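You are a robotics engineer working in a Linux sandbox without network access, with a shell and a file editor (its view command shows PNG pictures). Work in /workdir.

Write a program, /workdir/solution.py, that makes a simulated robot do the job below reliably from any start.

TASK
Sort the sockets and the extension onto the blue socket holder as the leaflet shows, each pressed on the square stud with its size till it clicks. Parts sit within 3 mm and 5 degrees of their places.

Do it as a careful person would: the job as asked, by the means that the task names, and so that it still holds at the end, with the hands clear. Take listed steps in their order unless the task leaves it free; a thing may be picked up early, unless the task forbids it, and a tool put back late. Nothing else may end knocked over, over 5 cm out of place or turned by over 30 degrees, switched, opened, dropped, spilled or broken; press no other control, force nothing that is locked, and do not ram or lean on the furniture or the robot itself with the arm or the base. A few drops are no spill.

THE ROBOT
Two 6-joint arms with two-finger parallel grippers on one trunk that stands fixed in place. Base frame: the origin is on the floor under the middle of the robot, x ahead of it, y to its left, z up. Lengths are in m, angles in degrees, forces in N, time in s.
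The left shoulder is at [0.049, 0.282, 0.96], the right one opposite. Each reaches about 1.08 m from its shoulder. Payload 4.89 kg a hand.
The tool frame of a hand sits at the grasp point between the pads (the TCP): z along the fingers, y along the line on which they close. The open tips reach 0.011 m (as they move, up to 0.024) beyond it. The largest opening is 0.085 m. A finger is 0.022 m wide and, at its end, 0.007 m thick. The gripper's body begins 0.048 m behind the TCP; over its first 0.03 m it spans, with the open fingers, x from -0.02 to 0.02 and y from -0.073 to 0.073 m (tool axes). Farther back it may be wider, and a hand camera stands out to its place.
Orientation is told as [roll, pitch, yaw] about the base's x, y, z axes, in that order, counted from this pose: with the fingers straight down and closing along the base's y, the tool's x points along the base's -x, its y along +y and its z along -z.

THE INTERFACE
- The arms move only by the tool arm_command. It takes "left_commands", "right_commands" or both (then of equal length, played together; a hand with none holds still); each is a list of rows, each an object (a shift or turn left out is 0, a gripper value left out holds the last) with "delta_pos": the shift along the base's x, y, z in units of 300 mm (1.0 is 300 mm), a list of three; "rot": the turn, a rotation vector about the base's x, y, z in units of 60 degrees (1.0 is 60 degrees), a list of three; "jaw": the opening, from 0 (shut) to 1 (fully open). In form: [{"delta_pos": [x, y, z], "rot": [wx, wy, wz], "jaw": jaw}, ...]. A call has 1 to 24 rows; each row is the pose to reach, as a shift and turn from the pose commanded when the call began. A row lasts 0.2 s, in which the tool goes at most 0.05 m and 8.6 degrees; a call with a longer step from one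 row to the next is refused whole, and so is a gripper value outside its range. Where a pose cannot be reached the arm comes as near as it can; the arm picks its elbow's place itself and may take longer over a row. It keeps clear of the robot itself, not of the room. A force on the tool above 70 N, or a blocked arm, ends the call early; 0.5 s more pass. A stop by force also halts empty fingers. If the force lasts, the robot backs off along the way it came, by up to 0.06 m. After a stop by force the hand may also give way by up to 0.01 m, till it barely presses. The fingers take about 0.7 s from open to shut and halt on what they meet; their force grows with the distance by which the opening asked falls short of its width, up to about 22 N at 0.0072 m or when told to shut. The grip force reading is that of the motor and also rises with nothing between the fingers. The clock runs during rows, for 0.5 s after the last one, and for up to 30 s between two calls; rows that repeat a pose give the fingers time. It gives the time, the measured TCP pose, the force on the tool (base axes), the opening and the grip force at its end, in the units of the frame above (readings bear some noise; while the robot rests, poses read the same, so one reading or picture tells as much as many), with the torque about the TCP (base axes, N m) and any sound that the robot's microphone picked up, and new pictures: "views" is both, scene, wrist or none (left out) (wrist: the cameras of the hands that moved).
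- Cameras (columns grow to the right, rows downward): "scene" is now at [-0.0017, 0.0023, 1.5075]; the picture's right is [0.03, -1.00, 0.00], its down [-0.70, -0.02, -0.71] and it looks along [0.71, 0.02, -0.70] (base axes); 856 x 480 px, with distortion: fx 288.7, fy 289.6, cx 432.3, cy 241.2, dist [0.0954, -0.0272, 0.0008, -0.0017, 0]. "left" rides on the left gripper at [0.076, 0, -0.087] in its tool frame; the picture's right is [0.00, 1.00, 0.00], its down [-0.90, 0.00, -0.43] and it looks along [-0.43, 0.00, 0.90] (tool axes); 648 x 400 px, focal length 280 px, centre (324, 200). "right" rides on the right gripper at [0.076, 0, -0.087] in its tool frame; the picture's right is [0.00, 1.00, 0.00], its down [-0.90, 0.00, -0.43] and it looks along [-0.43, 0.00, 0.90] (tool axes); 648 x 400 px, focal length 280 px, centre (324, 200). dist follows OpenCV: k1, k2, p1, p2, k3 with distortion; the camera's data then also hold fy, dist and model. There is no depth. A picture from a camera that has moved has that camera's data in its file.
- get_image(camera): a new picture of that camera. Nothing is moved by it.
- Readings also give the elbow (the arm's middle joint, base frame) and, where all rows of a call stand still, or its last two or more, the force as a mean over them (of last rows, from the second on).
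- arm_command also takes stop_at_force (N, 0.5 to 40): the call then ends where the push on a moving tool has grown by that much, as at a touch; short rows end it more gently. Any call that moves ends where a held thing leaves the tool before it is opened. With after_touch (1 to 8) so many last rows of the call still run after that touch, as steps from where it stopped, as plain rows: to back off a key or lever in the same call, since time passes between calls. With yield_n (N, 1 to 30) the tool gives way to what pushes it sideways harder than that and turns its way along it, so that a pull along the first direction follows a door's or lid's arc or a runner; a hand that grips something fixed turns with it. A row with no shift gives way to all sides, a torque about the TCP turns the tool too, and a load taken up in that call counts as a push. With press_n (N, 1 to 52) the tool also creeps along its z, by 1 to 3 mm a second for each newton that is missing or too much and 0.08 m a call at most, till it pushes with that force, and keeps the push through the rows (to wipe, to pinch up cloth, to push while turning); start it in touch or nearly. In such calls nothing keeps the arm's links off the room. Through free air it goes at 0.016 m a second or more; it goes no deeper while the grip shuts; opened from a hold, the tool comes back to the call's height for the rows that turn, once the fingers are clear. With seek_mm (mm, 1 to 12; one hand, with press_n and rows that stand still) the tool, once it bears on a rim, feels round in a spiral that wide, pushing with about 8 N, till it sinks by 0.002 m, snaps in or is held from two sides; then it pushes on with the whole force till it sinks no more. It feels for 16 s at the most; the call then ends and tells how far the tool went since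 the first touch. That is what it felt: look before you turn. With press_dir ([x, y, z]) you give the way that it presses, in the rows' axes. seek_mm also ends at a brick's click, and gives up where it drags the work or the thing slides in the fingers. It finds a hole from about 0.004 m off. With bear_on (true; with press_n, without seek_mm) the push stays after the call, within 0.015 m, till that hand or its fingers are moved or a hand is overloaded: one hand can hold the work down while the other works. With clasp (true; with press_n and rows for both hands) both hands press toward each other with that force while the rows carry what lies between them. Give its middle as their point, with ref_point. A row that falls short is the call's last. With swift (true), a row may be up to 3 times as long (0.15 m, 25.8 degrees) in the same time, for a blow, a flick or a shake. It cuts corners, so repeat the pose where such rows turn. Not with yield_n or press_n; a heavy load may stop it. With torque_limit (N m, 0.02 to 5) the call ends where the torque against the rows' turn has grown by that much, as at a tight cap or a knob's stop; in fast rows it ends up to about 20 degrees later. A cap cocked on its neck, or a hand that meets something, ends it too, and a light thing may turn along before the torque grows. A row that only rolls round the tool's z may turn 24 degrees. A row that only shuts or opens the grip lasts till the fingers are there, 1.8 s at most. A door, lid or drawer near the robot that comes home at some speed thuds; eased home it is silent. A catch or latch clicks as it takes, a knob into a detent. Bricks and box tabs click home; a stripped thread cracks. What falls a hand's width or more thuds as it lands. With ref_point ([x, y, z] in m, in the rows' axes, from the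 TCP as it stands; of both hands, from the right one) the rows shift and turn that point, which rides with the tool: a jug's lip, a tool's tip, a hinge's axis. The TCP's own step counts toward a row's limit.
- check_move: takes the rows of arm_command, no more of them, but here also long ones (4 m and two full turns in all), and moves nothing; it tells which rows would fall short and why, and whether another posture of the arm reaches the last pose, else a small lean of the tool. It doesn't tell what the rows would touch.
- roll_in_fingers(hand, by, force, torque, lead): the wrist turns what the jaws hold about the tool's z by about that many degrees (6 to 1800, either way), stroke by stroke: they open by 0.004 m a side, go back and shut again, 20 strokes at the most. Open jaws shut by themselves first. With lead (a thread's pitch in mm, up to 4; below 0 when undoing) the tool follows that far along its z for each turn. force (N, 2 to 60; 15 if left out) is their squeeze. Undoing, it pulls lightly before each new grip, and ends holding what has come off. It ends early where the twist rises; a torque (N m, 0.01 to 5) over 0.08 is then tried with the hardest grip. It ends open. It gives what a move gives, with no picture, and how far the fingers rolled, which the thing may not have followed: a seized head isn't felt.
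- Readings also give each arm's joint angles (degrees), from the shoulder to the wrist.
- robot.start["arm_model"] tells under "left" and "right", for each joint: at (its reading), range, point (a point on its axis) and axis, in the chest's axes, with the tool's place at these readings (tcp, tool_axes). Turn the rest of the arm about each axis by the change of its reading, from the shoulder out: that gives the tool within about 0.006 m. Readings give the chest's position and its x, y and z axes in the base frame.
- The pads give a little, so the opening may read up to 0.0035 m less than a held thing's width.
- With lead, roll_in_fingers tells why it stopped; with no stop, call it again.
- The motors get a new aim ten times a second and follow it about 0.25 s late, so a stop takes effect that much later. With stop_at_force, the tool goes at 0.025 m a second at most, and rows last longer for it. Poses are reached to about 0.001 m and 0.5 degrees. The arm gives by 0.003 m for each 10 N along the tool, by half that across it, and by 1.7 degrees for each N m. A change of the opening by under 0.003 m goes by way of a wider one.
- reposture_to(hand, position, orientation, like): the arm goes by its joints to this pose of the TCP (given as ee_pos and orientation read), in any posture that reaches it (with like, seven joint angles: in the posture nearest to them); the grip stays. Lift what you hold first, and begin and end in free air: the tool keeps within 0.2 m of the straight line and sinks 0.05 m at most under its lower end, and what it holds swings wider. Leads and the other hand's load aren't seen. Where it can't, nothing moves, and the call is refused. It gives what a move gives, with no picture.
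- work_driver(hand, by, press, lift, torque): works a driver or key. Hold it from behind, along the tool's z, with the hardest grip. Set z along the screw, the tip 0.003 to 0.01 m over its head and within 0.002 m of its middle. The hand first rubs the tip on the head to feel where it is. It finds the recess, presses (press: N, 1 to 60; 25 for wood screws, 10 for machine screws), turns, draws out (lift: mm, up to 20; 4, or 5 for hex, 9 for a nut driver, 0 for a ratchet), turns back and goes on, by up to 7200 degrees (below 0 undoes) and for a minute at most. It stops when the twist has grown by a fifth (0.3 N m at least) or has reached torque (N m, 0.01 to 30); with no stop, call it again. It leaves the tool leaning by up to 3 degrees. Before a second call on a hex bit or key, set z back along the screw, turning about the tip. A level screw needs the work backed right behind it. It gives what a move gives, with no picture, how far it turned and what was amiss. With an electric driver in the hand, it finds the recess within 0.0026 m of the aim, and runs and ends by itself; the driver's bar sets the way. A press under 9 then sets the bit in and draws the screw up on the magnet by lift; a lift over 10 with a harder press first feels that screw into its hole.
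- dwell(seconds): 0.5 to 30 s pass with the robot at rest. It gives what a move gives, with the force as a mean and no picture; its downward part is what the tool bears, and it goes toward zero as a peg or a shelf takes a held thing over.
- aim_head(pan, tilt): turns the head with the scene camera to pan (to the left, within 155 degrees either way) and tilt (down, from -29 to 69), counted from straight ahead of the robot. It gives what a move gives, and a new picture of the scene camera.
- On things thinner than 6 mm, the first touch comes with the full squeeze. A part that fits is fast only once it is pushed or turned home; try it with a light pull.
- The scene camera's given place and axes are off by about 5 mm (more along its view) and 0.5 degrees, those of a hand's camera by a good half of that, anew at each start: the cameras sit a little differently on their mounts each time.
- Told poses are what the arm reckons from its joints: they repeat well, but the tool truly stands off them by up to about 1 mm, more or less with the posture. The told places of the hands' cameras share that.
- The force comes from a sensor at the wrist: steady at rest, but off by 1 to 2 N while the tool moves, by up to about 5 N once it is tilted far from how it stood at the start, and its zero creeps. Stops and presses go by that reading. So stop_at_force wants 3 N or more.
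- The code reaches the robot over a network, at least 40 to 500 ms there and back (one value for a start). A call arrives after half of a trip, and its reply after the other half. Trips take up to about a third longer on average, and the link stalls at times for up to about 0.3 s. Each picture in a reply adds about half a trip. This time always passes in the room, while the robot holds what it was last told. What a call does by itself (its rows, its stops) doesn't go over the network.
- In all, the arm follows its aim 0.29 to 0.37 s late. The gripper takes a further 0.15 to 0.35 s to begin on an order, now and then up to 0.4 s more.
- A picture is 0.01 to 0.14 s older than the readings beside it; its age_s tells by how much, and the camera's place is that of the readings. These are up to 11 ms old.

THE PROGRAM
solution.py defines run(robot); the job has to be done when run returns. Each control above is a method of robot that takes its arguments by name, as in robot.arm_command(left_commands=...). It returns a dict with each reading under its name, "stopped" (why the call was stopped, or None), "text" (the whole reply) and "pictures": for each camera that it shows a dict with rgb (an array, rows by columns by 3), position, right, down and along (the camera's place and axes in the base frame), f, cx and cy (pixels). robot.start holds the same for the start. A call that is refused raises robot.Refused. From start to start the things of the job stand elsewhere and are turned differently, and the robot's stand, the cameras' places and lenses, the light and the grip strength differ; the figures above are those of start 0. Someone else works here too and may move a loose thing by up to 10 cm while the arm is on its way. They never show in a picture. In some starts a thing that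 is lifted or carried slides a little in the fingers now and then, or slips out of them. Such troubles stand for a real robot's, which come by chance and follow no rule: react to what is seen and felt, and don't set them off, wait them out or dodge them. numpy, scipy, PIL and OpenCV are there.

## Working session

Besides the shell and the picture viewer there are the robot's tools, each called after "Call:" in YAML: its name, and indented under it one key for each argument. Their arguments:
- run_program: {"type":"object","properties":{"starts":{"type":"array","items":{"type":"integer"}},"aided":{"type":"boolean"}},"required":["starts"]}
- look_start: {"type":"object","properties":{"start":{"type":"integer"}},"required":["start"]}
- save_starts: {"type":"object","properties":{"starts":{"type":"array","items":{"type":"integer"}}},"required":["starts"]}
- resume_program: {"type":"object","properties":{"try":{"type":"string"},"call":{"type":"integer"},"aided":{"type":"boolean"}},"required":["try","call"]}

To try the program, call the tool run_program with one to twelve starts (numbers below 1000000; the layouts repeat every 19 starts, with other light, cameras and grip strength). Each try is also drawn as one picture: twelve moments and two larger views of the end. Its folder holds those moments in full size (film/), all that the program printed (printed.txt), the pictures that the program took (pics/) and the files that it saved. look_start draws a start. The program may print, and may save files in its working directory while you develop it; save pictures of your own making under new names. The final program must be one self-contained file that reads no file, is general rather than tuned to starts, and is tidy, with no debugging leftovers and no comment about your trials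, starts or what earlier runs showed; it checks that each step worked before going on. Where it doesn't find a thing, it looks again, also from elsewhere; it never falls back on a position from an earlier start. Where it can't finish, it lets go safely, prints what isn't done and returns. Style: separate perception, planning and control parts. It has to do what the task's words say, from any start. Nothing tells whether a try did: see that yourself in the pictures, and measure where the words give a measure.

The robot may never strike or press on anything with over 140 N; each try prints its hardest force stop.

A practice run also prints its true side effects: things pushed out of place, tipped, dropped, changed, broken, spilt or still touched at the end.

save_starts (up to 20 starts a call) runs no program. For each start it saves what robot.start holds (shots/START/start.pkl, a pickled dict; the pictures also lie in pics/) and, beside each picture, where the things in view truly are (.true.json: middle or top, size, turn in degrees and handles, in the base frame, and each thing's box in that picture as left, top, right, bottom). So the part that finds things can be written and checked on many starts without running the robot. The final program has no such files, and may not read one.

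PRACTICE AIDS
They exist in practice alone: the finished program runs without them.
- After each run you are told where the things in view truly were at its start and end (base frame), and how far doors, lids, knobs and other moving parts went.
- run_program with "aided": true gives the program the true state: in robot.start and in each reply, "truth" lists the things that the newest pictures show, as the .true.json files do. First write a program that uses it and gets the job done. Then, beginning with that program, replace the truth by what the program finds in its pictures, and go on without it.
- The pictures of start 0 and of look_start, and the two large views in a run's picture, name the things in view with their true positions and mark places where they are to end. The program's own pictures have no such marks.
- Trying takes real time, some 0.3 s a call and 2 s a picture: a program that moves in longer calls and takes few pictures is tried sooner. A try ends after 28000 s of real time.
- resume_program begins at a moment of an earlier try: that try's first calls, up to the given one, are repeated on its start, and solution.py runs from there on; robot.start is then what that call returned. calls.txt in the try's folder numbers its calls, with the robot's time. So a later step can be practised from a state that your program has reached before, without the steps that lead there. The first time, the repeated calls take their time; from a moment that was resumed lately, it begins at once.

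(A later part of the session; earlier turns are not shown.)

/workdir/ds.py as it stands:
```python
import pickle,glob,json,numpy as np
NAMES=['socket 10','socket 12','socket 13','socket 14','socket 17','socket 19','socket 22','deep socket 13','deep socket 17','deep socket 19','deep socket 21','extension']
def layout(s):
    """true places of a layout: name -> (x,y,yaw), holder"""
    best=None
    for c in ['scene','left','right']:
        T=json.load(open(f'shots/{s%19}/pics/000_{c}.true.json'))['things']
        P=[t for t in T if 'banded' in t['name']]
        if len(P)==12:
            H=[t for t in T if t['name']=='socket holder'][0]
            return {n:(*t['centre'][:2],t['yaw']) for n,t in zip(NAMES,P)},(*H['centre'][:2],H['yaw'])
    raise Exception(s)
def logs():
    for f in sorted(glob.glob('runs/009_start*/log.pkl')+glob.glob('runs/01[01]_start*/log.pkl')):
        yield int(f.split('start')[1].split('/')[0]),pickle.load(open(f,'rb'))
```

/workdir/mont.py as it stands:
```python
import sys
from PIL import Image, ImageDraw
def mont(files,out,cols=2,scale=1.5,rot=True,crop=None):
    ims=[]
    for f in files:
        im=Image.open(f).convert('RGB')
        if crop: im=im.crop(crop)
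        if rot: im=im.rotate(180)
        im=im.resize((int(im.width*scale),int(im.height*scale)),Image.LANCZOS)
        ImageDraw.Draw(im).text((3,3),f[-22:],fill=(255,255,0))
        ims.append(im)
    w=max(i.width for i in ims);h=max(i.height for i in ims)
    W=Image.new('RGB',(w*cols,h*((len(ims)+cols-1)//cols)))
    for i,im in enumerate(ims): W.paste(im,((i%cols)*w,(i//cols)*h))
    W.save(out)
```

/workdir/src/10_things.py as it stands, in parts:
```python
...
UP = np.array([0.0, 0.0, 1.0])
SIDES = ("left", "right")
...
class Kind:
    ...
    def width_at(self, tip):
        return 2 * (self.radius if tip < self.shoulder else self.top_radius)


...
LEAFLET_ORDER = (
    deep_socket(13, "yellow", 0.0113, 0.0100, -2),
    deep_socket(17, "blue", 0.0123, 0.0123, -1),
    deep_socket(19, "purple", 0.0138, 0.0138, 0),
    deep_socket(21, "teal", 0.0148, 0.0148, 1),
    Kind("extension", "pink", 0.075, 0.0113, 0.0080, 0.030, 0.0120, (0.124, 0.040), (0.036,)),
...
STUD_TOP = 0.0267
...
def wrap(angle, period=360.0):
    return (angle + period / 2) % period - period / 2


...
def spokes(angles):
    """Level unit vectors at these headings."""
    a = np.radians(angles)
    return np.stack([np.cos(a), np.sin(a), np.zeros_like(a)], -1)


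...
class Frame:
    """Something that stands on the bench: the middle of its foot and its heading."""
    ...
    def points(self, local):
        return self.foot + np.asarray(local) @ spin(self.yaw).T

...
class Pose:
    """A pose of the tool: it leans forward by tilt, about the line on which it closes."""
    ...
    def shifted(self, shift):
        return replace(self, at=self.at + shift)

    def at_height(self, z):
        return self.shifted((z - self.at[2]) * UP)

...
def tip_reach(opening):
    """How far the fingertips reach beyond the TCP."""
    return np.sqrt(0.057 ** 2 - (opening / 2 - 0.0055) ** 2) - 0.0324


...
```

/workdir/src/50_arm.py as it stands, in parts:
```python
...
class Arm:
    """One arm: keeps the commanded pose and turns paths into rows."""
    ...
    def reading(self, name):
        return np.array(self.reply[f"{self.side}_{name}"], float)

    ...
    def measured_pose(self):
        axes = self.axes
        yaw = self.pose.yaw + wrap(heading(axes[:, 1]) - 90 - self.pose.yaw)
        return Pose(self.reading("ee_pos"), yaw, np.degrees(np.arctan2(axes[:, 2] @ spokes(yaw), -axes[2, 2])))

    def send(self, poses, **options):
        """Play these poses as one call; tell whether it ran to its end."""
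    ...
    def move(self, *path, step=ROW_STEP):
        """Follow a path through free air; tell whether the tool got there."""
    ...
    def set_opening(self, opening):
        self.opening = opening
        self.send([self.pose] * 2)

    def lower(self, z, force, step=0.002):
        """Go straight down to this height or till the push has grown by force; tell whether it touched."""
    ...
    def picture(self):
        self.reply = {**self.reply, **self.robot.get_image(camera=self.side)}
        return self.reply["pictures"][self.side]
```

```bash
cd /workdir && python -c "
from ds import *
L,H=layout(4); print(H)
for k,v in L.items(): print(k,np.round(v,3))
"
cat > /workdir/t_mech.py <<'EOF'

def run(robot):
    T=robot.start['truth']; H=[t for t in T if t['name']=='socket holder'][0]
    P=[t for t in T if 'banded' in t['name']]
    order=['socket 10','socket 12','socket 13','socket 14','socket 17','socket 19','socket 22','deep socket 13','deep socket 17','deep socket 19','deep socket 21','extension']
    P=dict(zip(order,P))
    A={s:Arm(robot,s) for s in SIDES}
    park={'left':Pose(np.array([.42,.52,1.05])),'right':Pose(np.array([.42,-.52,1.05]))}
    for s in SIDES: A[s].move(park[s])
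    a=A['left']; base=np.array([.06,.42])
    hold=Frame(np.array([*H['centre'][:2],.74]),H['yaw'])
    ks=[k for k in LEAFLET_ORDER if k.height<.05 and k.top_radius<k.radius]
    k=min(ks,key=lambda k:np.linalg.norm(np.array(P[k.name]['centre'][:2])-base))
    t=P[k.name]; print(k.name,t['centre'],t['yaw'])
    tip=.009; gz=tip+tip_reach(k.width_at(tip))
    turn=wrap(hold.yaw-t['yaw'],90)
    p=Pose(np.array([*t['centre'][:2],.74+gz]),-turn,0)
    a.opening=.04
    a.move(p.at_height(.88)); a.move(p,step=.02)
    print('err',(a.measured_pose().at-p.at)*1e3)
    a.set_opening(0); print('width',a.width,a.reading('grasp_force'))
    off=a.measured_pose().at-p.at
    a.move(p.at_height(.88)); a.picture()
    stud=hold.points([*k.stud,STUD_TOP]); g=Pose(stud+gz*UP,0,0)
    a.move(g.at_height(.88))
    def trial(dx,dy,dyaw,F=6):
        q=Pose(g.at+[dx*1e-3,dy*1e-3,0],dyaw,0)
        a.move(q.shifted(.004*UP))
        m0=a.measured_pose(); t0=a.reply['time']
        hit=a.lower(q.at[2]-.008,F,step=.002)
        m=a.measured_pose()
        print((dx,dy,dyaw),'pre',np.round((m0.at-g.at)*1e3,1),round(m0.yaw,1),'end',np.round((m.at-g.at)*1e3,1),round(m.yaw,1),hit,np.round(a.reading('wrist_force'),1),np.round(a.reading('ft_torque'),2),a.reply.get('heard'),round(a.reply['time']-t0,1))
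        a.move(a.pose.at_height(g.at[2]+.006))
    for d in (0,-3,3,-6,6,-9,9,-12,12,30): trial(0,0,d)
    for d in (-1,1,-2,2,-3,3): trial(d,0,0)
    for d in (-1,1,-2,2,-3,3): trial(0,d,0)
    a.picture()
    a.move(g.shifted(.004*UP))
    for F in (6,10,15,20,25,30):
        hit=a.lower(g.at[2]-.02,F); m=a.measured_pose()
        print(F,np.round((m.at-g.at)*1e3,1),hit,np.round(a.reading('wrist_force'),1),a.reply.get('heard'),a.width)
        if a.reply.get('heard'): break
    print(a.reply['text'][:1500])
    a.picture()
    a.set_opening(.034); a.move(a.pose.at_height(.88)); a.picture()
EOF
cat src/10_things.py src/50_arm.py t_mech.py > solution.py
```

```text
(0.694, 0.046, -92.0)
socket 10 [  0.577  -0.269 177.   ]
socket 12 [ 4.86e-01  1.22e-01 -1.79e+02]
socket 13 [   0.659   -0.24  -100.   ]
socket 14 [4.77e-01 4.00e-02 1.26e+02]
socket 17 [  0.528  -0.23  170.   ]
socket 19 [ 0.538  0.081 65.   ]
socket 22 [  0.567  -0.156 -19.   ]
deep socket 13 [  0.496   0.246 111.   ]
deep socket 17 [ 0.561 -0.087 -9.   ]
deep socket 19 [  0.574   0.208 -12.   ]
deep socket 21 [  0.796  -0.215 -43.   ]
extension [  0.504   0.378 -27.   ]
```

Call:
run_program:
  starts: [4]
  aided: true

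```text
start 4: the program ran to its end; ended at 132 s after 84 calls; force stops 0; side effects: none; picture: runs/011_start4/film.png
truly, at the start (base frame, m): socket holder middle [0.694, 0.046, 0.753], turned -92.0 degrees; banded short socket middle [0.577, -0.269, 0.759], turned 177.0 degrees; banded short socket middle [0.486, 0.122, 0.759], turned -179.0 degrees; banded short socket middle [0.659, -0.24, 0.759], turned -100.0 degrees; banded short socket middle [0.477, 0.04, 0.759], turned 126.0 degrees; banded short socket middle [0.528, -0.23, 0.759], turned 170.0 degrees; banded short socket middle [0.538, 0.081, 0.759], turned 65.0 degrees; banded short socket middle [0.567, -0.156, 0.759], turned -19.0 degrees; banded deep socket middle [0.496, 0.246, 0.778], turned 111.0 degrees; banded deep socket middle [0.561, -0.087, 0.778], turned -9.0 degrees; banded deep socket middle [0.574, 0.208, 0.778], turned -12.0 degrees; banded deep socket middle [0.796, -0.215, 0.778], turned -43.0 degrees; banded short extension middle [0.504, 0.378, 0.777], turned -27.0 degrees; maxi fuse middle [0.704, -0.48, 0.765], turned -90.0 degrees; maxi fuse middle [0.658, -0.48, 0.765], turned -90.0 degrees; maxi fuse middle [0.612, -0.48, 0.765], turned -90.0 degrees
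truly, at the end (base frame, m): socket holder middle [0.693, 0.046, 0.753], turned -92.0 degrees; banded short socket middle [0.577, -0.269, 0.759], turned 177.0 degrees; banded short socket middle [0.672, 0.135, 0.776], turned 176.0 degrees; banded short socket middle [0.659, -0.24, 0.759], turned -100.0 degrees; banded short socket middle [0.477, 0.04, 0.759], turned 126.0 degrees; banded short socket middle [0.528, -0.23, 0.759], turned 170.0 degrees; banded short socket middle [0.538, 0.081, 0.759], turned 65.0 degrees; banded short socket middle [0.567, -0.156, 0.759], turned -19.0 degrees; banded deep socket middle [0.496, 0.246, 0.778], turned 111.0 degrees; banded deep socket middle [0.561, -0.087, 0.778], turned -9.0 degrees; banded deep socket middle [0.574, 0.208, 0.778], turned -12.0 degrees; banded deep socket middle [0.796, -0.215, 0.778], turned -43.0 degrees; banded short extension middle [0.504, 0.378, 0.777], turned -27.0 degrees; socket set leaflet middle [0.898, 0.072, 0.873], turned -87.0 degrees; maxi fuse middle [0.566, -0.48, 0.765], turned -90.0 degrees; clear panel lid middle [0.512, -0.68, 0.77], turned -90.0 degrees
-0.9  0.3  3.6] 0.3 end [-0.3  0.4 -5. ] -0.2 True [0.6 0.  0.6] [ 0.01 -0.01  0.  ] None 2.4
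(1, 0, 0) pre [1.  0.4 4. ] -0.2 end [ 0.2  0.1 -0.9] -0.2 True [-0.9  0.  -0.3] [0.01 0.01 0.01] None 1.8
(-2, 0, 0) pre [-1.9  0.3  4.3] -0.2 end [-1.6  0.2 -5.1] -0.2 True [-0.1  0.2  0. ] [-0.04 -0.01 -0.01] None 2.3
(2, 0, 0) pre [2.3 0.3 4. ] -0.2 end [2.  0.2 0.9] -0.2 True [0.  0.  0.2] [-0.02 -0.01  0.  ] None 1.6
(-3, 0, 0) pre [-2.9 -0.   4.2] -0.2 end [-2.2  0.2 -5.5] -0.2 True [ 0.4  0.4 -0.2] [-0.04 -0.03  0.02] None 2.4
(3, 0, 0) pre [2.7 0.3 4.3] -0.2 end [2.8 0.3 1. ] -0.2 True [ 0.1  0.1 -0.4] [-0.03  0.    0.  ] None 1.7
(0, -1, 0) pre [ 0.8 -1.2  4.3] -0.2 end [ 0.4 -1.   0.8] -0.2 True [-0.2  0.4  0.2] [-0.07 -0.02 -0.01] None 1.5
(0, 1, 0) pre [0.2 0.9 3.7] -0.2 end [0.3 0.7 0.7] -0.2 True [0.  0.3 1. ] [-0.06 -0.01  0.  ] None 1.6
(0, -2, 0) pre [ 0.1 -2.1  4. ] -0.2 end [ 0.3 -1.9  0.8] -0.2 True [0.5 0.1 0.3] [-0.04  0.04 -0.01] None 1.8
(0, 2, 0) pre [-0.2  2.2  3.9] -0.2 end [-0.2  2.1 -0.1] -0.2 True [-0.5 -0.3  0.1] [-0.03  0.02  0.  ] None 1.8
(0, -3, 0) pre [-0.4 -3.1  4.3] -0.2 end [-0.3 -3.   0.4] -0.2 True [-0.2  0.1  0.2] [-0.01 -0.03 -0.01] None 1.6
(0, 3, 0) pre [-0.1  2.9  4.4] -0.2 end [0.  2.7 0.6] -0.2 True [-0.1  0.9  0.5] [-0.13 -0.02 -0.01] None 1.6
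6 [-0.4 -0.2 -0. ] True [-0.5  0.4  0.2] None 0.0229
10 [-0.8 -0.2 -5.8] True [ 0.   0.4 -0.8] None 0.0229
15 [-0.8 -0.  -7. ] True [-0.3  0.3 -0.7] None 0.0229
20 [ -1.    0.2 -10.3] True [-3.5  0.9  0.4] snap 0.0229
time: 128.3
left_ee_pos: [0.6711, 0.135, 0.7897]
left_orientation: [-0.2, 0.2, 0.1]
left_wrist_force: [-3.5, 0.9, 0.4]
left_ft_torque: [-0.02, -0.03, 0.06]
left_gripper_width: 0.0229
left_grasp_force: 44.7
left_joint angles: [13.5, 38.9, 0.0, 92.4, 131.2, 89.8, 13.6]
left_elbow: [0.318, 0.3509, 1.2911]
right_ee_pos: [0.42, -0.5196, 1.0501]
right_orientation: [-0.1, 0.0, 0.0]
right_wrist_force: [0.0, 0.5, -0.2]
right_ft_torque: [-0.07, 0.01, 0.0]
right_gripper_width: 0.0851
right_grasp_force: 0.1
right_joint angles: [-36.5, -18.8, 0.0, 119.1, 100.4, 90.0, -36.5]
right_elbow: [-0.0459, -0.333, 1.362]
left joints allow a turn about the tool's z of: [180.0, -160.0]
chest position: [-0.0001, -0.0001, 0.96]
chest axes: [[1.0, 0.0, 0.0], [0.0, 1.0, 0.0], [0.0, 0.0, 1.0]]
head pan, tilt: [2.4, 49.4]
heard: snap
stopped in row 7 (left hand): the force on the tool changed by as much as was asked; the commanded pose now lies on the row's line, as far along as the tool got
```

```bash
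cd /workdir && head -18 runs/011_start4/printed.txt
```

```text
socket 12 [0.486, 0.122, 0.759] -179.0
err [ 0.3        -0.3         0.19585553]
width 0.0229 44.3
(0, 0, 0) pre [0.4 0.2 3.5] -0.1 end [ 0.3  0.1 -5.1] -0.1 True [ 0.1  0.2 -0.4] [-0.03 -0.01  0.03] None 2.4
(0, 0, -3) pre [0.  0.4 4.6] -3.1 end [ 0.4  0.2 -5.1] -3.0 True [-0.5  0.3  0.3] [-0.03  0.03  0.02] None 2.5
(0, 0, 3) pre [0.3 0.3 4.1] 3.0 end [ 0.5  0.1 -5.2] 3.0 True [ 0.2  0.1 -1.6] [0.   0.05 0.01] None 2.3
(0, 0, -6) pre [0.3 0.1 3.9] -5.9 end [ 0.4  0.3 -2.1] -5.8 True [-0.2  0.2 -0.1] [-0.05  0.    0.01] None 2.1
(0, 0, 6) pre [0.4 0.1 4. ] 5.9 end [ 0.7  0.3 -2.1] 5.9 True [-0.4  0.3  0.7] [-0.05  0.02 -0.01] None 1.9
(0, 0, -9) pre [0.4 0.1 4.4] -9.1 end [ 0.3  0.1 -1.6] -9.0 True [ 0.1 -0.1  0.7] [0.01 0.06 0.02] None 1.9
(0, 0, 9) pre [0.3 0.2 3.7] 8.8 end [ 0.5  0.1 -1.8] 8.8 True [0.4 0.1 0.2] [-0.03 -0.01 -0.01] None 1.9
(0, 0, -12) pre [0.1 0.3 3.6] -11.7 end [ 0.5  0.2 -1.6] -11.7 True [-0.4  0.1  0.5] [-0.01 -0.05  0.01] None 1.9
(0, 0, 12) pre [0.3 0.4 3.7] 11.7 end [ 0.3  0.3 -1.5] 11.7 True [ 0.7 -0.1 -0.2] [-0.01  0.08  0.  ] None 1.9
(0, 0, 30) pre [0.1 0.4 3.8] 29.8 end [ 0.5 -0.1 -0.6] 29.8 True [0.2 0.4 0.2] [-0.07  0.01 -0.01] None 1.9
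(-1, 0, 0) pre [-0.9  0.3  3.6] 0.3 end [-0.3  0.4 -5. ] -0.2 True [0.6 0.  0.6] [ 0.01 -0.01  0.  ] None 2.4
(1, 0, 0) pre [1.  0.4 4. ] -0.2 end [ 0.2  0.1 -0.9] -0.2 True [-0.9  0.  -0.3] [0.01 0.01 0.01] None 1.8
(-2, 0, 0) pre [-1.9  0.3  4.3] -0.2 end [-1.6  0.2 -5.1] -0.2 True [-0.1  0.2  0. ] [-0.04 -0.01 -0.01] None 2.3
(2, 0, 0) pre [2.3 0.3 4. ] -0.2 end [2.  0.2 0.9] -0.2 True [0.  0.  0.2] [-0.02 -0.01  0.  ] None 1.6
(-3, 0, 0) pre [-2.9 -0.   4.2] -0.2 end [-2.2  0.2 -5.5] -0.2 True [ 0.4  0.4 -0.2] [-0.04 -0.03  0.02] None 2.4
```

```bash
cd /workdir && cat > /workdir/t_mech.py <<'EOF'

def run(robot):
    T=robot.start['truth']; H=[t for t in T if t['name']=='socket holder'][0]
    P=[t for t in T if 'banded' in t['name']]
    order=['socket 10','socket 12','socket 13','socket 14','socket 17','socket 19','socket 22','deep socket 13','deep socket 17','deep socket 19','deep socket 21','extension']
    P=dict(zip(order,P)); K={k.name:k for k in LEAFLET_ORDER}
    A={s:Arm(robot,s) for s in SIDES}
    park={'left':Pose(np.array([.42,.52,1.05])),'right':Pose(np.array([.42,-.52,1.05]))}
    for s in SIDES: A[s].move(park[s])
    a=A['left']; base=np.array([.06,.42])
    hold=Frame(np.array([*H['centre'][:2],.74])+[-.001,0,0],H['yaw'])
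    def show(tag,g,t0):
        m=a.measured_pose()
        print(tag,'end',np.round((m.at-g.at)*1e3,1),round(m.yaw,1),round(m.tilt,1),np.round(a.reading('wrist_force'),1),np.round(a.reading('ft_torque'),2),a.reply.get('heard'),round(a.reply['time']-t0,1),a.width,'|',a.reply['stopped'],'|',a.reply['text'].split('head pan')[1][18:400].replace('\n',' / '))
    for name,tip,tilt,tests in (('deep socket 13',.036,0,[(2,1,30,'seek'),(2.5,0,0,'seek')]),('deep socket 19',.036,25,[(0,0,30,'t'),(0,0,0,'t'),(0,2.5,0,'seek')]),('extension',.036,0,[(0,0,30,'t'),(0,0,0,'t')]),('socket 14',.024,0,[(0,0,30,'t'),(0,0,0,'t'),(-1.5,1.5,6,'seek')]),('socket 19',.012,30,[(0,0,30,'t'),(0,0,0,'t')])):
        k=K[name]; t=P[name]; print(k.name,t['centre'],t['yaw'])
        gz=tip+tip_reach(k.width_at(tip))*np.cos(np.radians(tilt))
        turn=wrap(hold.yaw-t['yaw'],90)
        def tool(foot,yaw): return Pose(foot+gz*UP-spokes(yaw)*np.sin(np.radians(tilt))*.010,yaw,tilt)
        p=tool(np.array([*t['centre'][:2],.74]),-turn)
        a.opening=.044
        a.move(a.pose.at_height(.93),p.at_height(.93)); a.move(p,step=.02)
        a.set_opening(0); print('width',a.width,a.reading('grasp_force'))
        a.move(p.at_height(.93)); a.picture()
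        stud=hold.points([*k.stud,STUD_TOP]); g=tool(stud,0)
        a.move(g.at_height(.93))
        for dx,dy,dyaw,how in tests:
            q=tool(stud+[dx*1e-3,dy*1e-3,0],dyaw)
            a.move(q.shifted(.005*UP)); t0=a.reply['time']; a.picture()
            hit=a.lower(q.at[2]-.008,6); show((dx,dy,dyaw,'touch'),tool(stud,dyaw),t0)
            if how=='seek':
                t0=a.reply['time']
                a.send([a.pose]*3,press_n=10,seek_mm=4,press_dir=[0,0,-1]); show('seek',tool(stud,dyaw),t0)
                a.pose=a.measured_pose()
                a.send([a.pose]*2); show('still',tool(stud,dyaw),t0)
            if (dx,dy,dyaw,how)!=tests[-1]: a.move(a.pose.at_height(g.at[2]+.008)); show('up',g,t0)
        for F in (15,20,25,30):
            t0=a.reply['time']; hit=a.lower(g.at[2]-.02,F); show(F,g,t0)
            if a.reply.get('heard'): break
        a.picture()
        a.set_opening(k.width_at(tip)+.010); a.move(a.pose.at_height(.93)); a.picture()
EOF
cat src/10_things.py src/50_arm.py t_mech.py > solution.py
```

```text
(no output)
```

Call:
run_program:
  starts: [4]
  aided: true

```text
start 4: the program ran to its end; ended at 206 s after 111 calls; force stops 0; side effects: none; picture: runs/012_start4/film.png
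truly, at the start (base frame, m): socket holder middle [0.694, 0.046, 0.753], turned -92.0 degrees; banded short socket middle [0.577, -0.269, 0.759], turned 177.0 degrees; banded short socket middle [0.486, 0.122, 0.759], turned -179.0 degrees; banded short socket middle [0.659, -0.24, 0.759], turned -100.0 degrees; banded short socket middle [0.477, 0.04, 0.759], turned 126.0 degrees; banded short socket middle [0.528, -0.23, 0.759], turned 170.0 degrees; banded short socket middle [0.538, 0.081, 0.759], turned 65.0 degrees; banded short socket middle [0.567, -0.156, 0.759], turned -19.0 degrees; banded deep socket middle [0.496, 0.246, 0.778], turned 111.0 degrees; banded deep socket middle [0.561, -0.087, 0.778], turned -9.0 degrees; banded deep socket middle [0.574, 0.208, 0.778], turned -12.0 degrees; banded deep socket middle [0.796, -0.215, 0.778], turned -43.0 degrees; banded short extension middle [0.504, 0.378, 0.777], turned -27.0 degrees; maxi fuse middle [0.704, -0.48, 0.765], turned -90.0 degrees; maxi fuse middle [0.658, -0.48, 0.765], turned -90.0 degrees; maxi fuse middle [0.612, -0.48, 0.765], turned -90.0 degrees
truly, at the end (base frame, m): socket holder middle [0.696, 0.047, 0.753], turned -93.0 degrees; banded short socket middle [0.577, -0.269, 0.759], turned 177.0 degrees; banded short socket middle [0.486, 0.122, 0.759], turned -179.0 degrees; banded short socket middle [0.659, -0.24, 0.759], turned -100.0 degrees; banded short socket middle [0.67, 0.048, 0.776], turned 87.0 degrees; banded short socket middle [0.528, -0.23, 0.759], turned 170.0 degrees; banded short socket middle [0.666, -0.04, 0.775], turned 87.0 degrees; banded short socket middle [0.567, -0.156, 0.759], turned -19.0 degrees; banded deep socket middle [0.743, 0.168,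 0.795], turned 84.0 degrees; banded deep socket middle [0.561, -0.087, 0.778], turned -9.0 degrees; banded deep socket middle [0.735, 0.044, 0.795], turned -3.0 degrees; banded deep socket middle [0.796, -0.215, 0.778], turned -43.0 degrees; banded short extension middle [0.729, -0.079, 0.794], turned -3.0 degrees; socket set leaflet middle [0.898, 0.072, 0.873], turned -87.0 degrees; maxi fuse middle [0.566, -0.48, 0.765], turned -90.0 degrees; clear panel lid middle [0.512, -0.68, 0.77], turned -90.0 degrees
ool got | ] / stopped in row 5 (left hand): the force on the tool changed by as much as was asked; the commanded pose now lies on the row's line, as far along as the tool got
seek end [-0.2  1.5 -6.7] 4.0 -0.0 [0.1 0.6 1.3] [-0.05 -0.04 -0.03] None 15.8 0.0215 | stopped in row 3 (left hand): it sank and bears again, or is held from two sides; the commanded pose is now the measured one | ] / stopped in row 3 (left hand): it sank and bears again, or is held from two sides; the commanded pose is now the measured one
still end [-0.2  1.5 -6.7] 4.0 -0.0 [ 0.  -0.3  0.7] [-0.02 -0.04 -0.05] None 16.9 0.0215 | None | ]
15 end [  1.3   1.6 -11.2] 4.1 0.1 [ 3.6 -0.1 -0.4] [-0.06 -0.04 -0.01] snap 2.3 0.0215 | stopped in row 7 (left hand): the force on the tool changed by as much as was asked; the commanded pose now lies on the row's line, as far along as the tool got | ] / heard: snap / stopped in row 7 (left hand): the force on the tool changed by as much as was asked; the commanded pose now lies on the row's line, as far along as the tool got
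socket 19 [0.538, 0.081, 0.759] 65.0
width 0.0281 45.0
(0, 0, 30, 'touch') end [0.2 0.5 0.7] 29.7 30.0 [-0.5  0.1  1. ] [-0.04  0.03 -0.02] None 1.9 0.0281 | stopped in row 6 (left hand): the force on the tool changed by as much as was asked; the commanded pose now lies on the row's line, as far along as the tool got | ] / stopped in row 6 (left hand): the force on the tool changed by as much as was asked; the commanded pose now lies on the row's line, as far along as the tool got
up end [ 0.7 -2.   7.3] 29.7 30.0 [-0.5  0.2 -1.2] [-0.02 -0.04 -0.06] None 3.3 0.0281 | None | ]
(0, 0, 0, 'touch') end [ 0.9  1.4 -4.8] -0.2 29.9 [ 0.3  0.3 -2.4] [ 0.02  0.07 -0.01] None 2.4 0.0281 | stopped in row 7 (left hand): the force on the tool changed by as much as was asked; the commanded pose now lies on the row's line, as far along as the tool got | ] / stopped in row 7 (left hand): the force on the tool changed by as much as was asked; the commanded pose now lies on the row's line, as far along as the tool got
15 end [  1.    1.4 -10.2] -0.2 30.0 [-0.1  0.5  0.4] [0.06 0.05 0.02] snap 2.4 0.0281 | stopped in row 8 (left hand): the force on the tool changed by as much as was asked; the commanded pose now lies on the row's line, as far along as the tool got | ] / heard: snap / stopped in row 8 (left hand): the force on the tool changed by as much as was asked; the commanded pose now lies on the row's line, as far along as the tool got
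```

```bash
cd /workdir && sed -e 's/| \] .*//' -e 's/stopped in row \([0-9]*\) (left hand)://' -e 's/the force on the tool changed.*/F/' runs/012_start4/printed.txt | cut -c1-230
```

```text
deep socket 13 [0.496, 0.246, 0.778] 111.0
width 0.0229 44.3
(2, 1, 30, 'touch') end [ 2.3  0.4 -0.4] 30.2 0.0 [-0.1 -0.1  0.3] [-0.02 -0.03  0.  ] None 2.0 0.0229 |  F
seek end [ 2.1  1.  -1.2] 30.1 0.6 [2.4 2.  4.1] [ 0.12 -0.11 -0.03] None 17.3 0.0229 | None | ]
still end [ 2.   1.  -1.2] 30.1 0.6 [2.7 2.1 4. ] [ 0.09 -0.08 -0.02] None 18.4 0.0229 | None | ]
up end [ 1.  -0.4  4.9] 29.6 0.2 [-0.1  0.4 -1.6] [-0.06 -0.02 -0.02] None 19.7 0.0229 | None | ]
(2.5, 0, 0, 'touch') end [ 2.5  0.7 -5.7] 0.2 0.0 [ 0.3  0.9 -1.9] [0.02 0.01 0.01] None 2.7 0.0229 |  F
seek end [  6.2  -1.1 -11.3] 0.9 1.3 [-1.4  0.4 -0.5] [-0.15 -0.03  0.  ] snap 8.4 0.0229 |  it sank and bears again, or is held from two sides; the commanded pose is now the measured one 
still end [  6.2  -1.1 -11.3] 0.9 1.3 [-0.8  0.6 -0.2] [-0.12  0.01  0.  ] None 9.5 0.0229 | None | ]
15 end [  6.2  -1.2 -11.3] 0.9 1.3 [-0.6  0.8  1. ] [-0.13  0.05  0.01] None 1.8 0.0229 |  F
20 end [  6.2  -1.2 -11.3] 0.9 1.3 [-4.1  1.8 16.4] [-0.03  0.22  0.01] None 1.7 0.0229 | None | ]
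25 end [  6.2  -1.2 -11.3] 0.9 1.3 [-4.   1.9 16.5] [-0.07  0.22  0.02] None 0.9 0.0229 | None | ]
30 end [  6.3  -1.2 -11.3] 0.9 1.3 [-4.4  1.7 16.4] [-0.04  0.16  0.03] None 0.9 0.0229 | None | ]
deep socket 19 [0.574, 0.208, 0.778] -12.0
width 0.0281 44.9
(0, 0, 30, 'touch') end [ 0.2 -0.1  0.2] 30.4 24.8 [-0.4  0.5  0. ] [-0.07 -0.02 -0.02] None 2.0 0.0281 |  F
up end [ 0.8 -2.1  8.2] 30.3 24.8 [-0.4  0.5 -2.4] [-0.07 -0.03 -0.06] None 3.3 0.0281 | None | ]
(0, 0, 0, 'touch') end [ 0.2 -0.3  0.3] 0.5 25.0 [0.3 0.3 0.8] [-0.06  0.09 -0.01] None 1.9 0.0281 |  F
up end [ 0.3 -0.1  7.4] 0.4 24.9 [ 0.6  1.  -2. ] [-0.13  0.13 -0.07] None 3.2 0.0281 | None | ]
(0, 2.5, 0, 'touch') end [-0.1  2.3  0.5] 0.4 24.9 [0.6 0.1 0.9] [-0.02  0.13  0.  ] None 1.9 0.0281 |  F
seek end [ 1.3 -0.5 -7. ] 0.4 25.6 [0.2 0.1 0.9] [-0.02  0.04  0.  ] None 5.8 0.0281 |  it sank and bears again, or is held from two sides; the commanded pose is now the measured one 
still end [ 1.3 -0.5 -7. ] 0.4 25.6 [0.4 0.4 0.2] [-0.04  0.09 -0.01] None 6.9 0.0281 | None | ]
15 end [  2.   -0.6 -10.5] 0.5 25.7 [1.6 0.2 0.4] [-0.08  0.06 -0.02] snap 2.2 0.0281 |  F
extension [0.504, 0.378, 0.777] -27.0
width 0.0159 44.7
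(0, 0, 30, 'touch') end [ 1.3 -0.1 -1.3] 29.7 0.2 [-0.2  0.4  1. ] [-0.07 -0.08 -0.03] None 2.1 0.0159 |  F
up end [ 0.1 -0.3  8. ] 29.7 0.2 [-0.4  0.4 -1.7] [-0.06 -0.04 -0.03] None 3.4 0.0159 | None | ]
(0, 0, 0, 'touch') end [ 0.8  0.1 -7.8] -0.1 0.2 [ 1.2 -1.2 -0.6] [-0.12  0.02 -0.02] None 2.3 0.0159 | None | ]
15 end [  1.   -0.2 -11.3] -0.1 0.2 [0.3 0.4 0.2] [-0.17 -0.06 -0.01] snap 2.3 0.0159 |  F
socket 14 [0.477, 0.04, 0.759] 126.0
width 0.0215 44.7
(0, 0, 30, 'touch') end [0.3 0.1 0.3] 29.8 0.3 [-0.6 -0.1  1.2] [-0.01 -0.09 -0.01] None 1.7 0.0215 |  F
up end [0.1 0.3 8.4] 29.8 0.3 [-0.4  0.3 -0.6] [-0.05 -0.05 -0.01] None 3.0 0.0215 | None | ]
(0, 0, 0, 'touch') end [ 1.2  0.3 -5.1] -0.2 0.4 [0.1 0.3 1.1] [-0.04 -0.04 -0.02] None 2.5 0.0215 |  F
up end [0.4 0.5 7.8] -0.2 -0.1 [-0.4  0.4 -1. ] [-0.04 -0.03 -0.02] None 3.9 0.0215 | None | ]
(-1.5, 1.5, 6, 'touch') end [-1.3  1.6  0.2] 5.8 -0.1 [-0.2  0.   0.6] [ 0.   -0.02 -0.01] None 1.7 0.0215 |  F
seek end [-0.2  1.5 -6.7] 4.0 -0.0 [0.1 0.6 1.3] [-0.05 -0.04 -0.03] None 15.8 0.0215 |  it sank and bears again, or is held from two sides; the commanded pose is now the measured one 
still end [-0.2  1.5 -6.7] 4.0 -0.0 [ 0.  -0.3  0.7] [-0.02 -0.04 -0.05] None 16.9 0.0215 | None | ]
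15 end [  1.3   1.6 -11.2] 4.1 0.1 [ 3.6 -0.1 -0.4] [-0.06 -0.04 -0.01] snap 2.3 0.0215 |  F
socket 19 [0.538, 0.081, 0.759] 65.0
width 0.0281 45.0
(0, 0, 30, 'touch') end [0.2 0.5 0.7] 29.7 30.0 [-0.5  0.1  1. ] [-0.04  0.03 -0.02] None 1.9 0.0281 |  F
up end [ 0.7 -2.   7.3] 29.7 30.0 [-0.5  0.2 -1.2] [-0.02 -0.04 -0.06] None 3.3 0.0281 | None | ]
(0, 0, 0, 'touch') end [ 0.9  1.4 -4.8] -0.2 29.9 [ 0.3  0.3 -2.4] [ 0.02  0.07 -0.01] None 2.4 0.0281 |  F
15 end [  1.    1.4 -10.2] -0.2 30.0 [-0.1  0.5  0.4] [0.06 0.05 0.02] snap 2.4 0.0281 |  F
```

```bash
cd /workdir && python -c "
from ds import *
import cv2
ims=[]
for s,log in logs():
    v=[x for x in log['views'] if x[0]=='survey']
    for side in ('left','right'):
        p=log['start']['pictures'][side]
        R=np.array([p['right'],p['down'],p['along']])
        from scipy.spatial.transform import Rotation
        A=Rotation.from_euler('xyz',log['start'][side+'_orientation'],degrees=True).as_matrix()@np.diag([-1,1,-1])
        if side=='left': print(s,p['rgb'].shape,p['f'],p['cx'],p['cy'],p.get('dist'),np.round((np.array(p['position'])-log['start'][side+'_ee_pos'])@A,4),np.round(R[2]@A,3), log['scene']['pictures']['scene']['rgb'].shape,log['scene']['pictures']['scene']['f'])
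    r=v[5] if s%2 else v[11]
    ims.append(r[3]['pictures'][r[1]]['rgb'][::-1,::-1])
ims=ims[:12]
W=np.vstack([np.hstack(ims[i:i+3]) for i in range(0,12,3)])
cv2.imwrite('pics/a.png',W[...,::-1])
"

```

```text
19 (400, 648, 3) 279.8 324.0 200.0 None [ 0.0764  0.0005 -0.0868] [-0.43  -0.001  0.903] (480, 856, 3) 374.4
20 (400, 648, 3) 279.8 324.0 200.0 None [ 0.0763 -0.0007 -0.0867] [-0.43  -0.001  0.903] (480, 856, 3) 296.3
21 (400, 648, 3) 279.8 324.0 200.0 None [ 0.0754  0.0001 -0.0866] [-0.43   0.     0.903] (480, 856, 3) 372.0
22 (400, 648, 3) 279.8 324.0 200.0 None [ 0.0756  0.0005 -0.0865] [-0.431 -0.     0.902] (480, 856, 3) 334.2
23 (400, 648, 3) 279.8 324.0 200.0 None [ 0.0763 -0.0007 -0.0869] [-0.43   0.     0.903] (480, 856, 3) 336.0
24 (400, 648, 3) 279.8 324.0 200.0 None [ 0.0758  0.0004 -0.0869] [-0.431  0.     0.902] (480, 856, 3) 300.9
25 (400, 648, 3) 279.8 324.0 200.0 None [ 0.076  -0.0008 -0.087 ] [-0.431 -0.001  0.902] (480, 856, 3) 340.7
26 (400, 648, 3) 279.8 324.0 200.0 None [ 0.0755 -0.0002 -0.0865] [-0.431  0.     0.902] (480, 856, 3) 281.0
27 (400, 648, 3) 279.8 324.0 200.0 None [ 0.0765 -0.0002 -0.087 ] [-0.431 -0.001  0.902] (480, 856, 3) 294.3
28 (400, 648, 3) 279.8 324.0 200.0 None [ 0.0768  0.0002 -0.0869] [-0.429  0.     0.904] (480, 856, 3) 385.6
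29 (400, 648, 3) 279.8 324.0 200.0 None [ 0.077   0.0008 -0.087 ] [-0.431  0.001  0.903] (480, 856, 3) 281.4
30 (400, 648, 3) 279.8 324.0 200.0 None [ 0.0775 -0.0001 -0.0866] [-0.43   0.001  0.903] (480, 856, 3) 286.8
31 (400, 648, 3) 279.8 324.0 200.0 None [ 0.0772 -0.0001 -0.0869] [-0.431  0.001  0.902] (480, 856, 3) 291.7
```

View /workdir/pics/a.png

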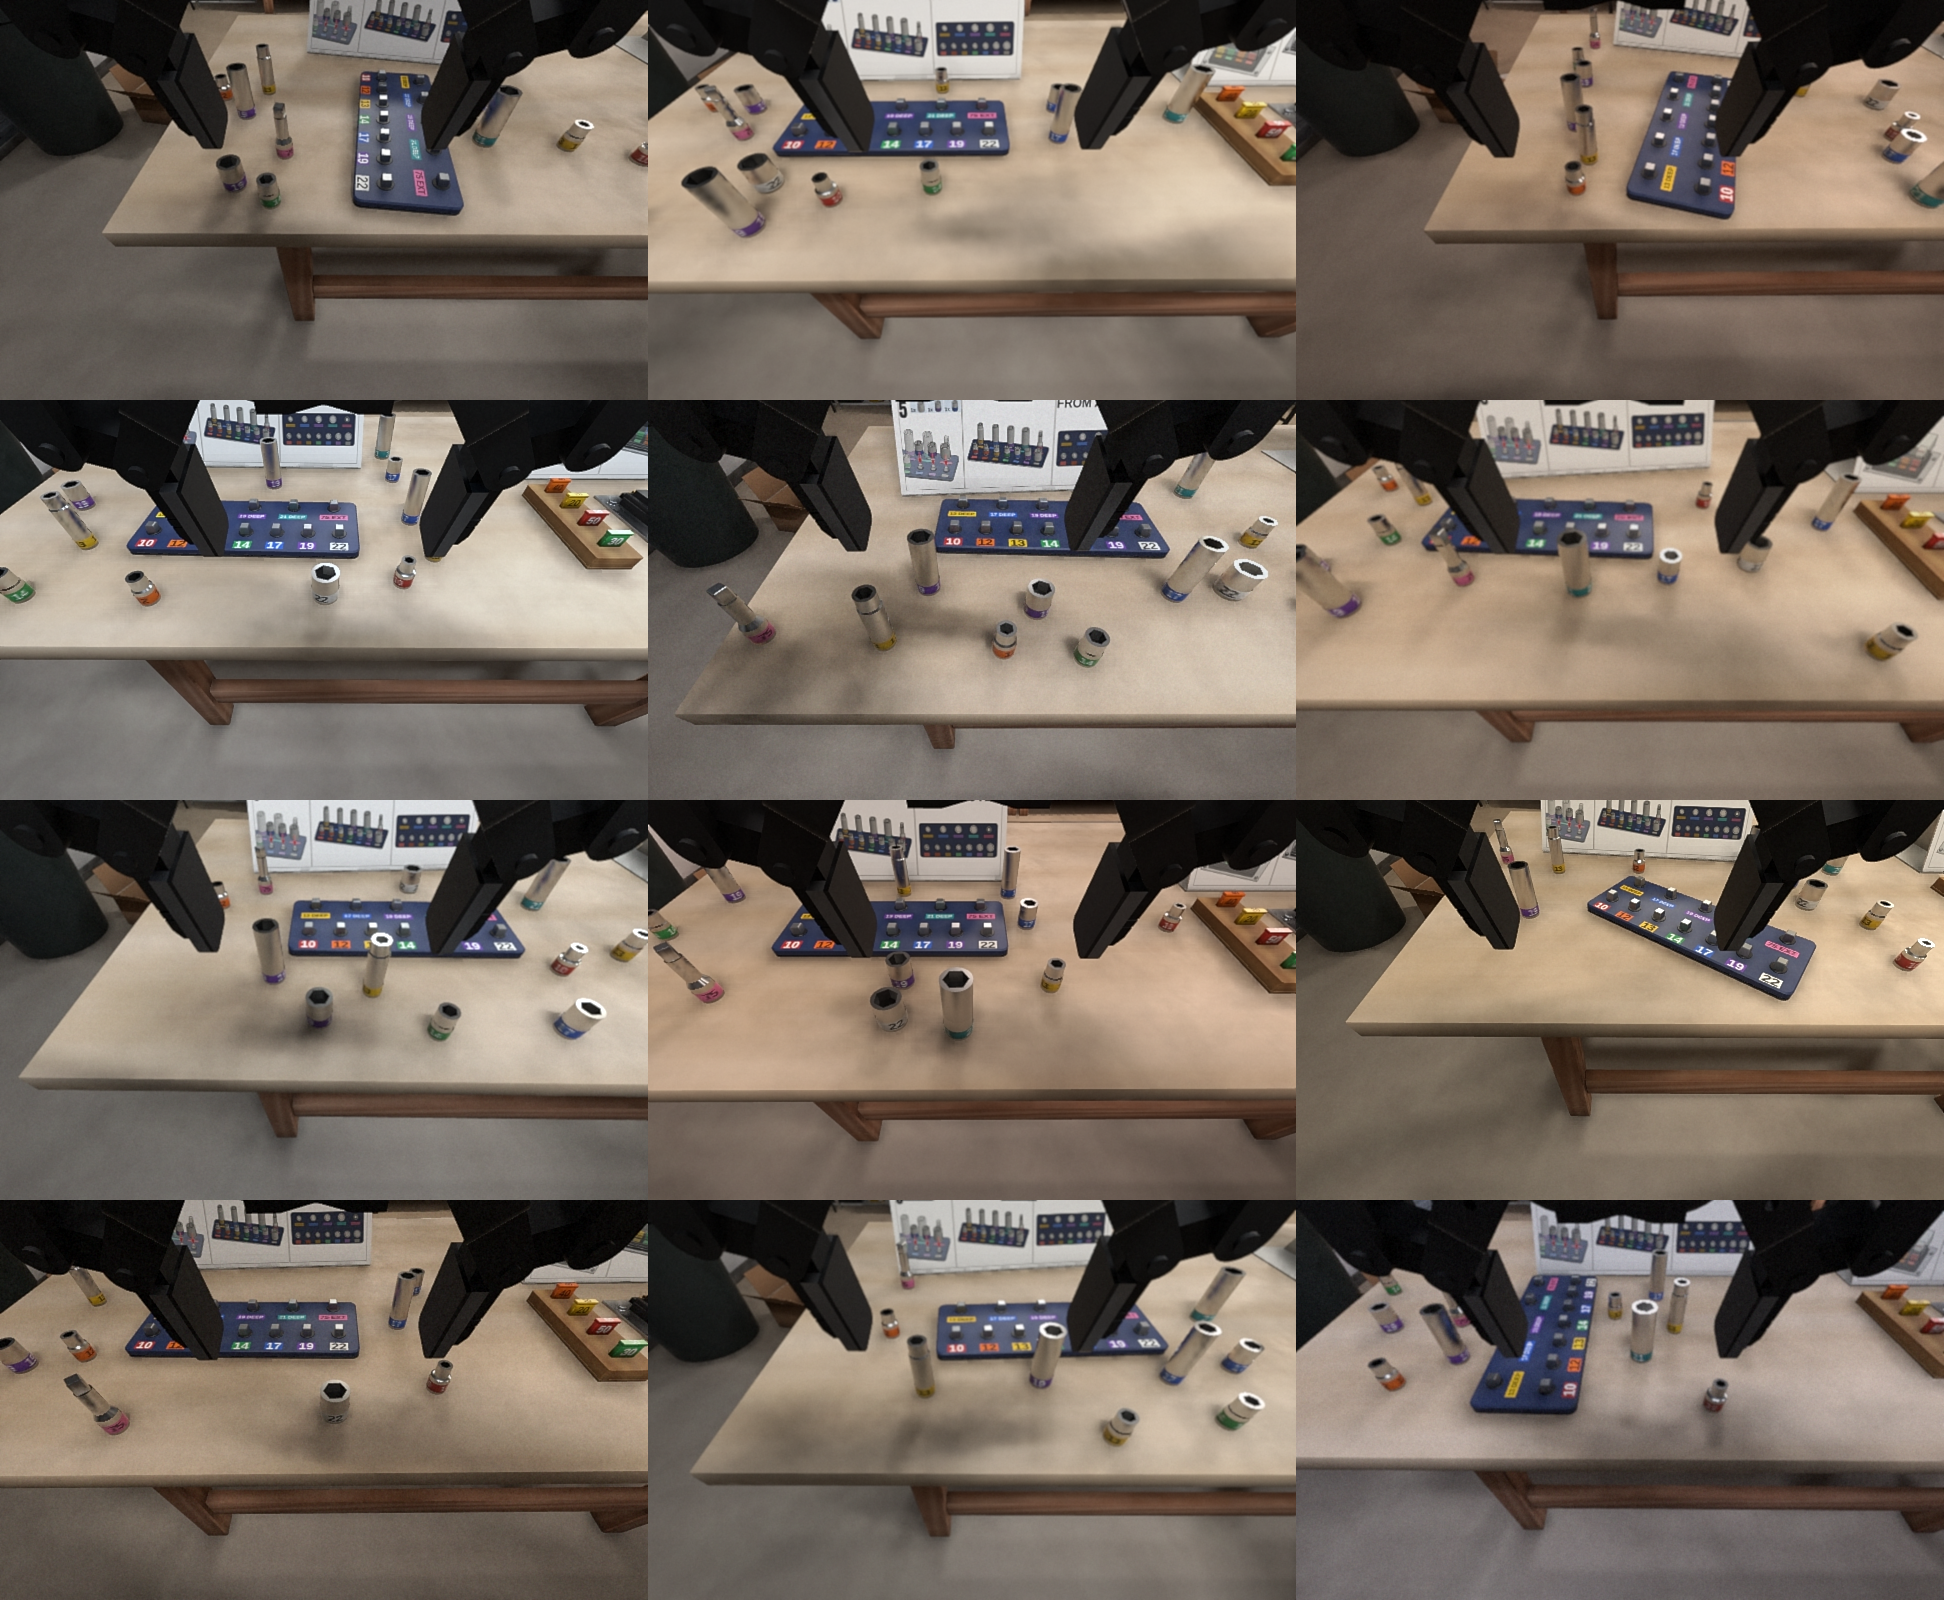

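```bash
cd /workdir && ls runs/012_start4/pics/*left.png | tr '\n' ' ' && python -c "
from mont import *
import glob
F=sorted(glob.glob('runs/012_start4/pics/*left.png'))
mont([F[i] for i in (2,8,13,17,18,23)],'pics/a.png',cols=3,scale=1.6,crop=(124,60,524,400))
"

```

```text
runs/012_start4/pics/000_left.png runs/012_start4/pics/009_left.png runs/012_start4/pics/013_left.png runs/012_start4/pics/020_left.png runs/012_start4/pics/031_left.png runs/012_start4/pics/034_left.png runs/012_start4/pics/041_left.png runs/012_start4/pics/045_left.png runs/012_start4/pics/050_left.png runs/012_start4/pics/054_left.png runs/012_start4/pics/061_left.png runs/012_start4/pics/065_left.png runs/012_start4/pics/071_left.png runs/012_start4/pics/075_left.png runs/012_start4/pics/080_left.png runs/012_start4/pics/083_left.png runs/012_start4/pics/087_left.png runs/012_start4/pics/093_left.png runs/012_start4/pics/096_left.png runs/012_start4/pics/101_left.png runs/012_start4/pics/106_left.png runs/012_start4/pics/112_left.png runs/012_start4/pics/115_left.png runs/012_start4/pics/121_left.png runs/012_start4/pics/125_left.png runs/012_start4/pics/129_left.png runs/012_start4/pics/132_left.png runs/012_start4/pics/136_left.png 
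```

View /workdir/pics/a.png

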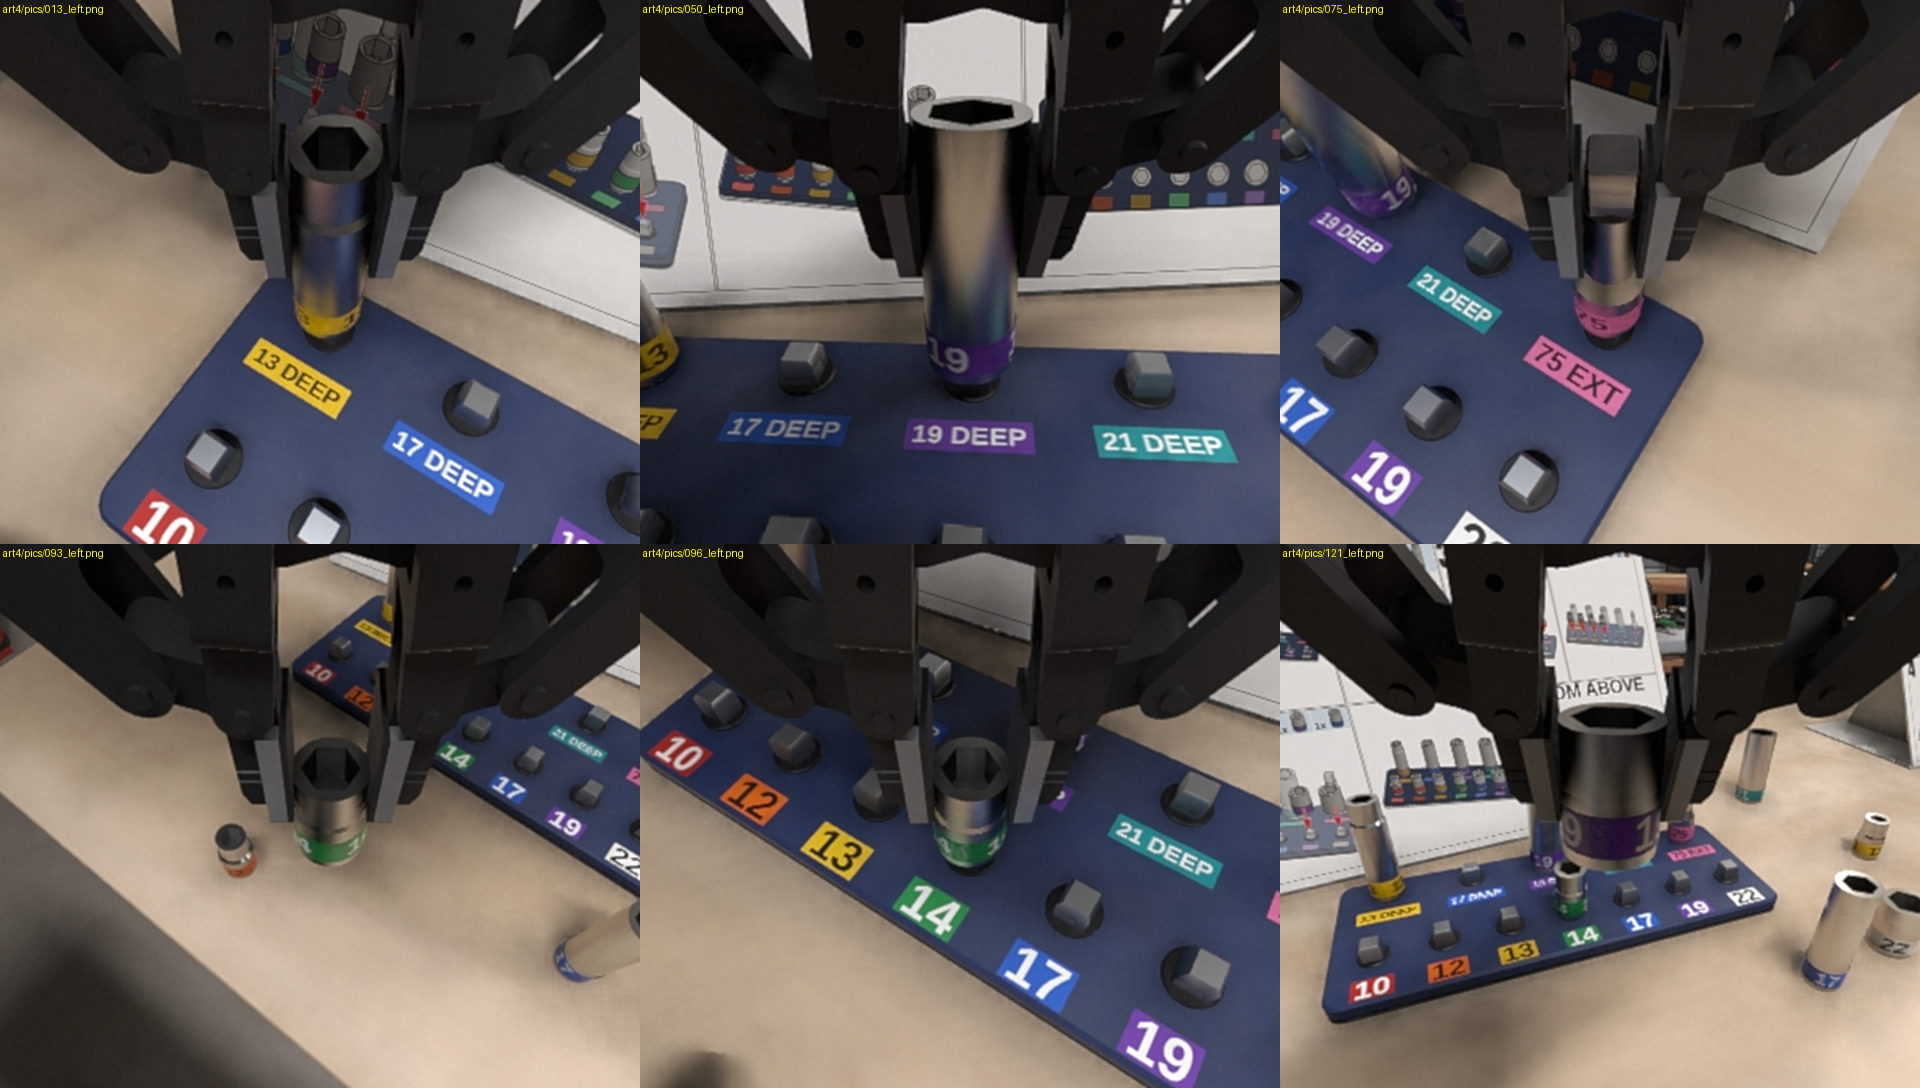

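```bash
cd /workdir && python -c "
from ds import *
import cv2
ims=[]
for s,log in logs():
    ims.append(log['scene']['pictures']['scene']['rgb'][0:330,150:790])
    T=log['scene']['truth']
    print(s,[(t['name'][:12],t['centre'],t['size'],t['yaw']) for t in T if 'leaflet' in t['name']])
ims=ims[:12]
W=np.vstack([np.hstack(ims[i:i+3]) for i in range(0,12,3)])
cv2.imwrite('pics/a.png',W[...,::-1])
"

```

```text
19 []
20 []
21 []
22 []
23 []
24 []
25 []
26 []
27 []
28 []
29 []
30 []
31 []
```

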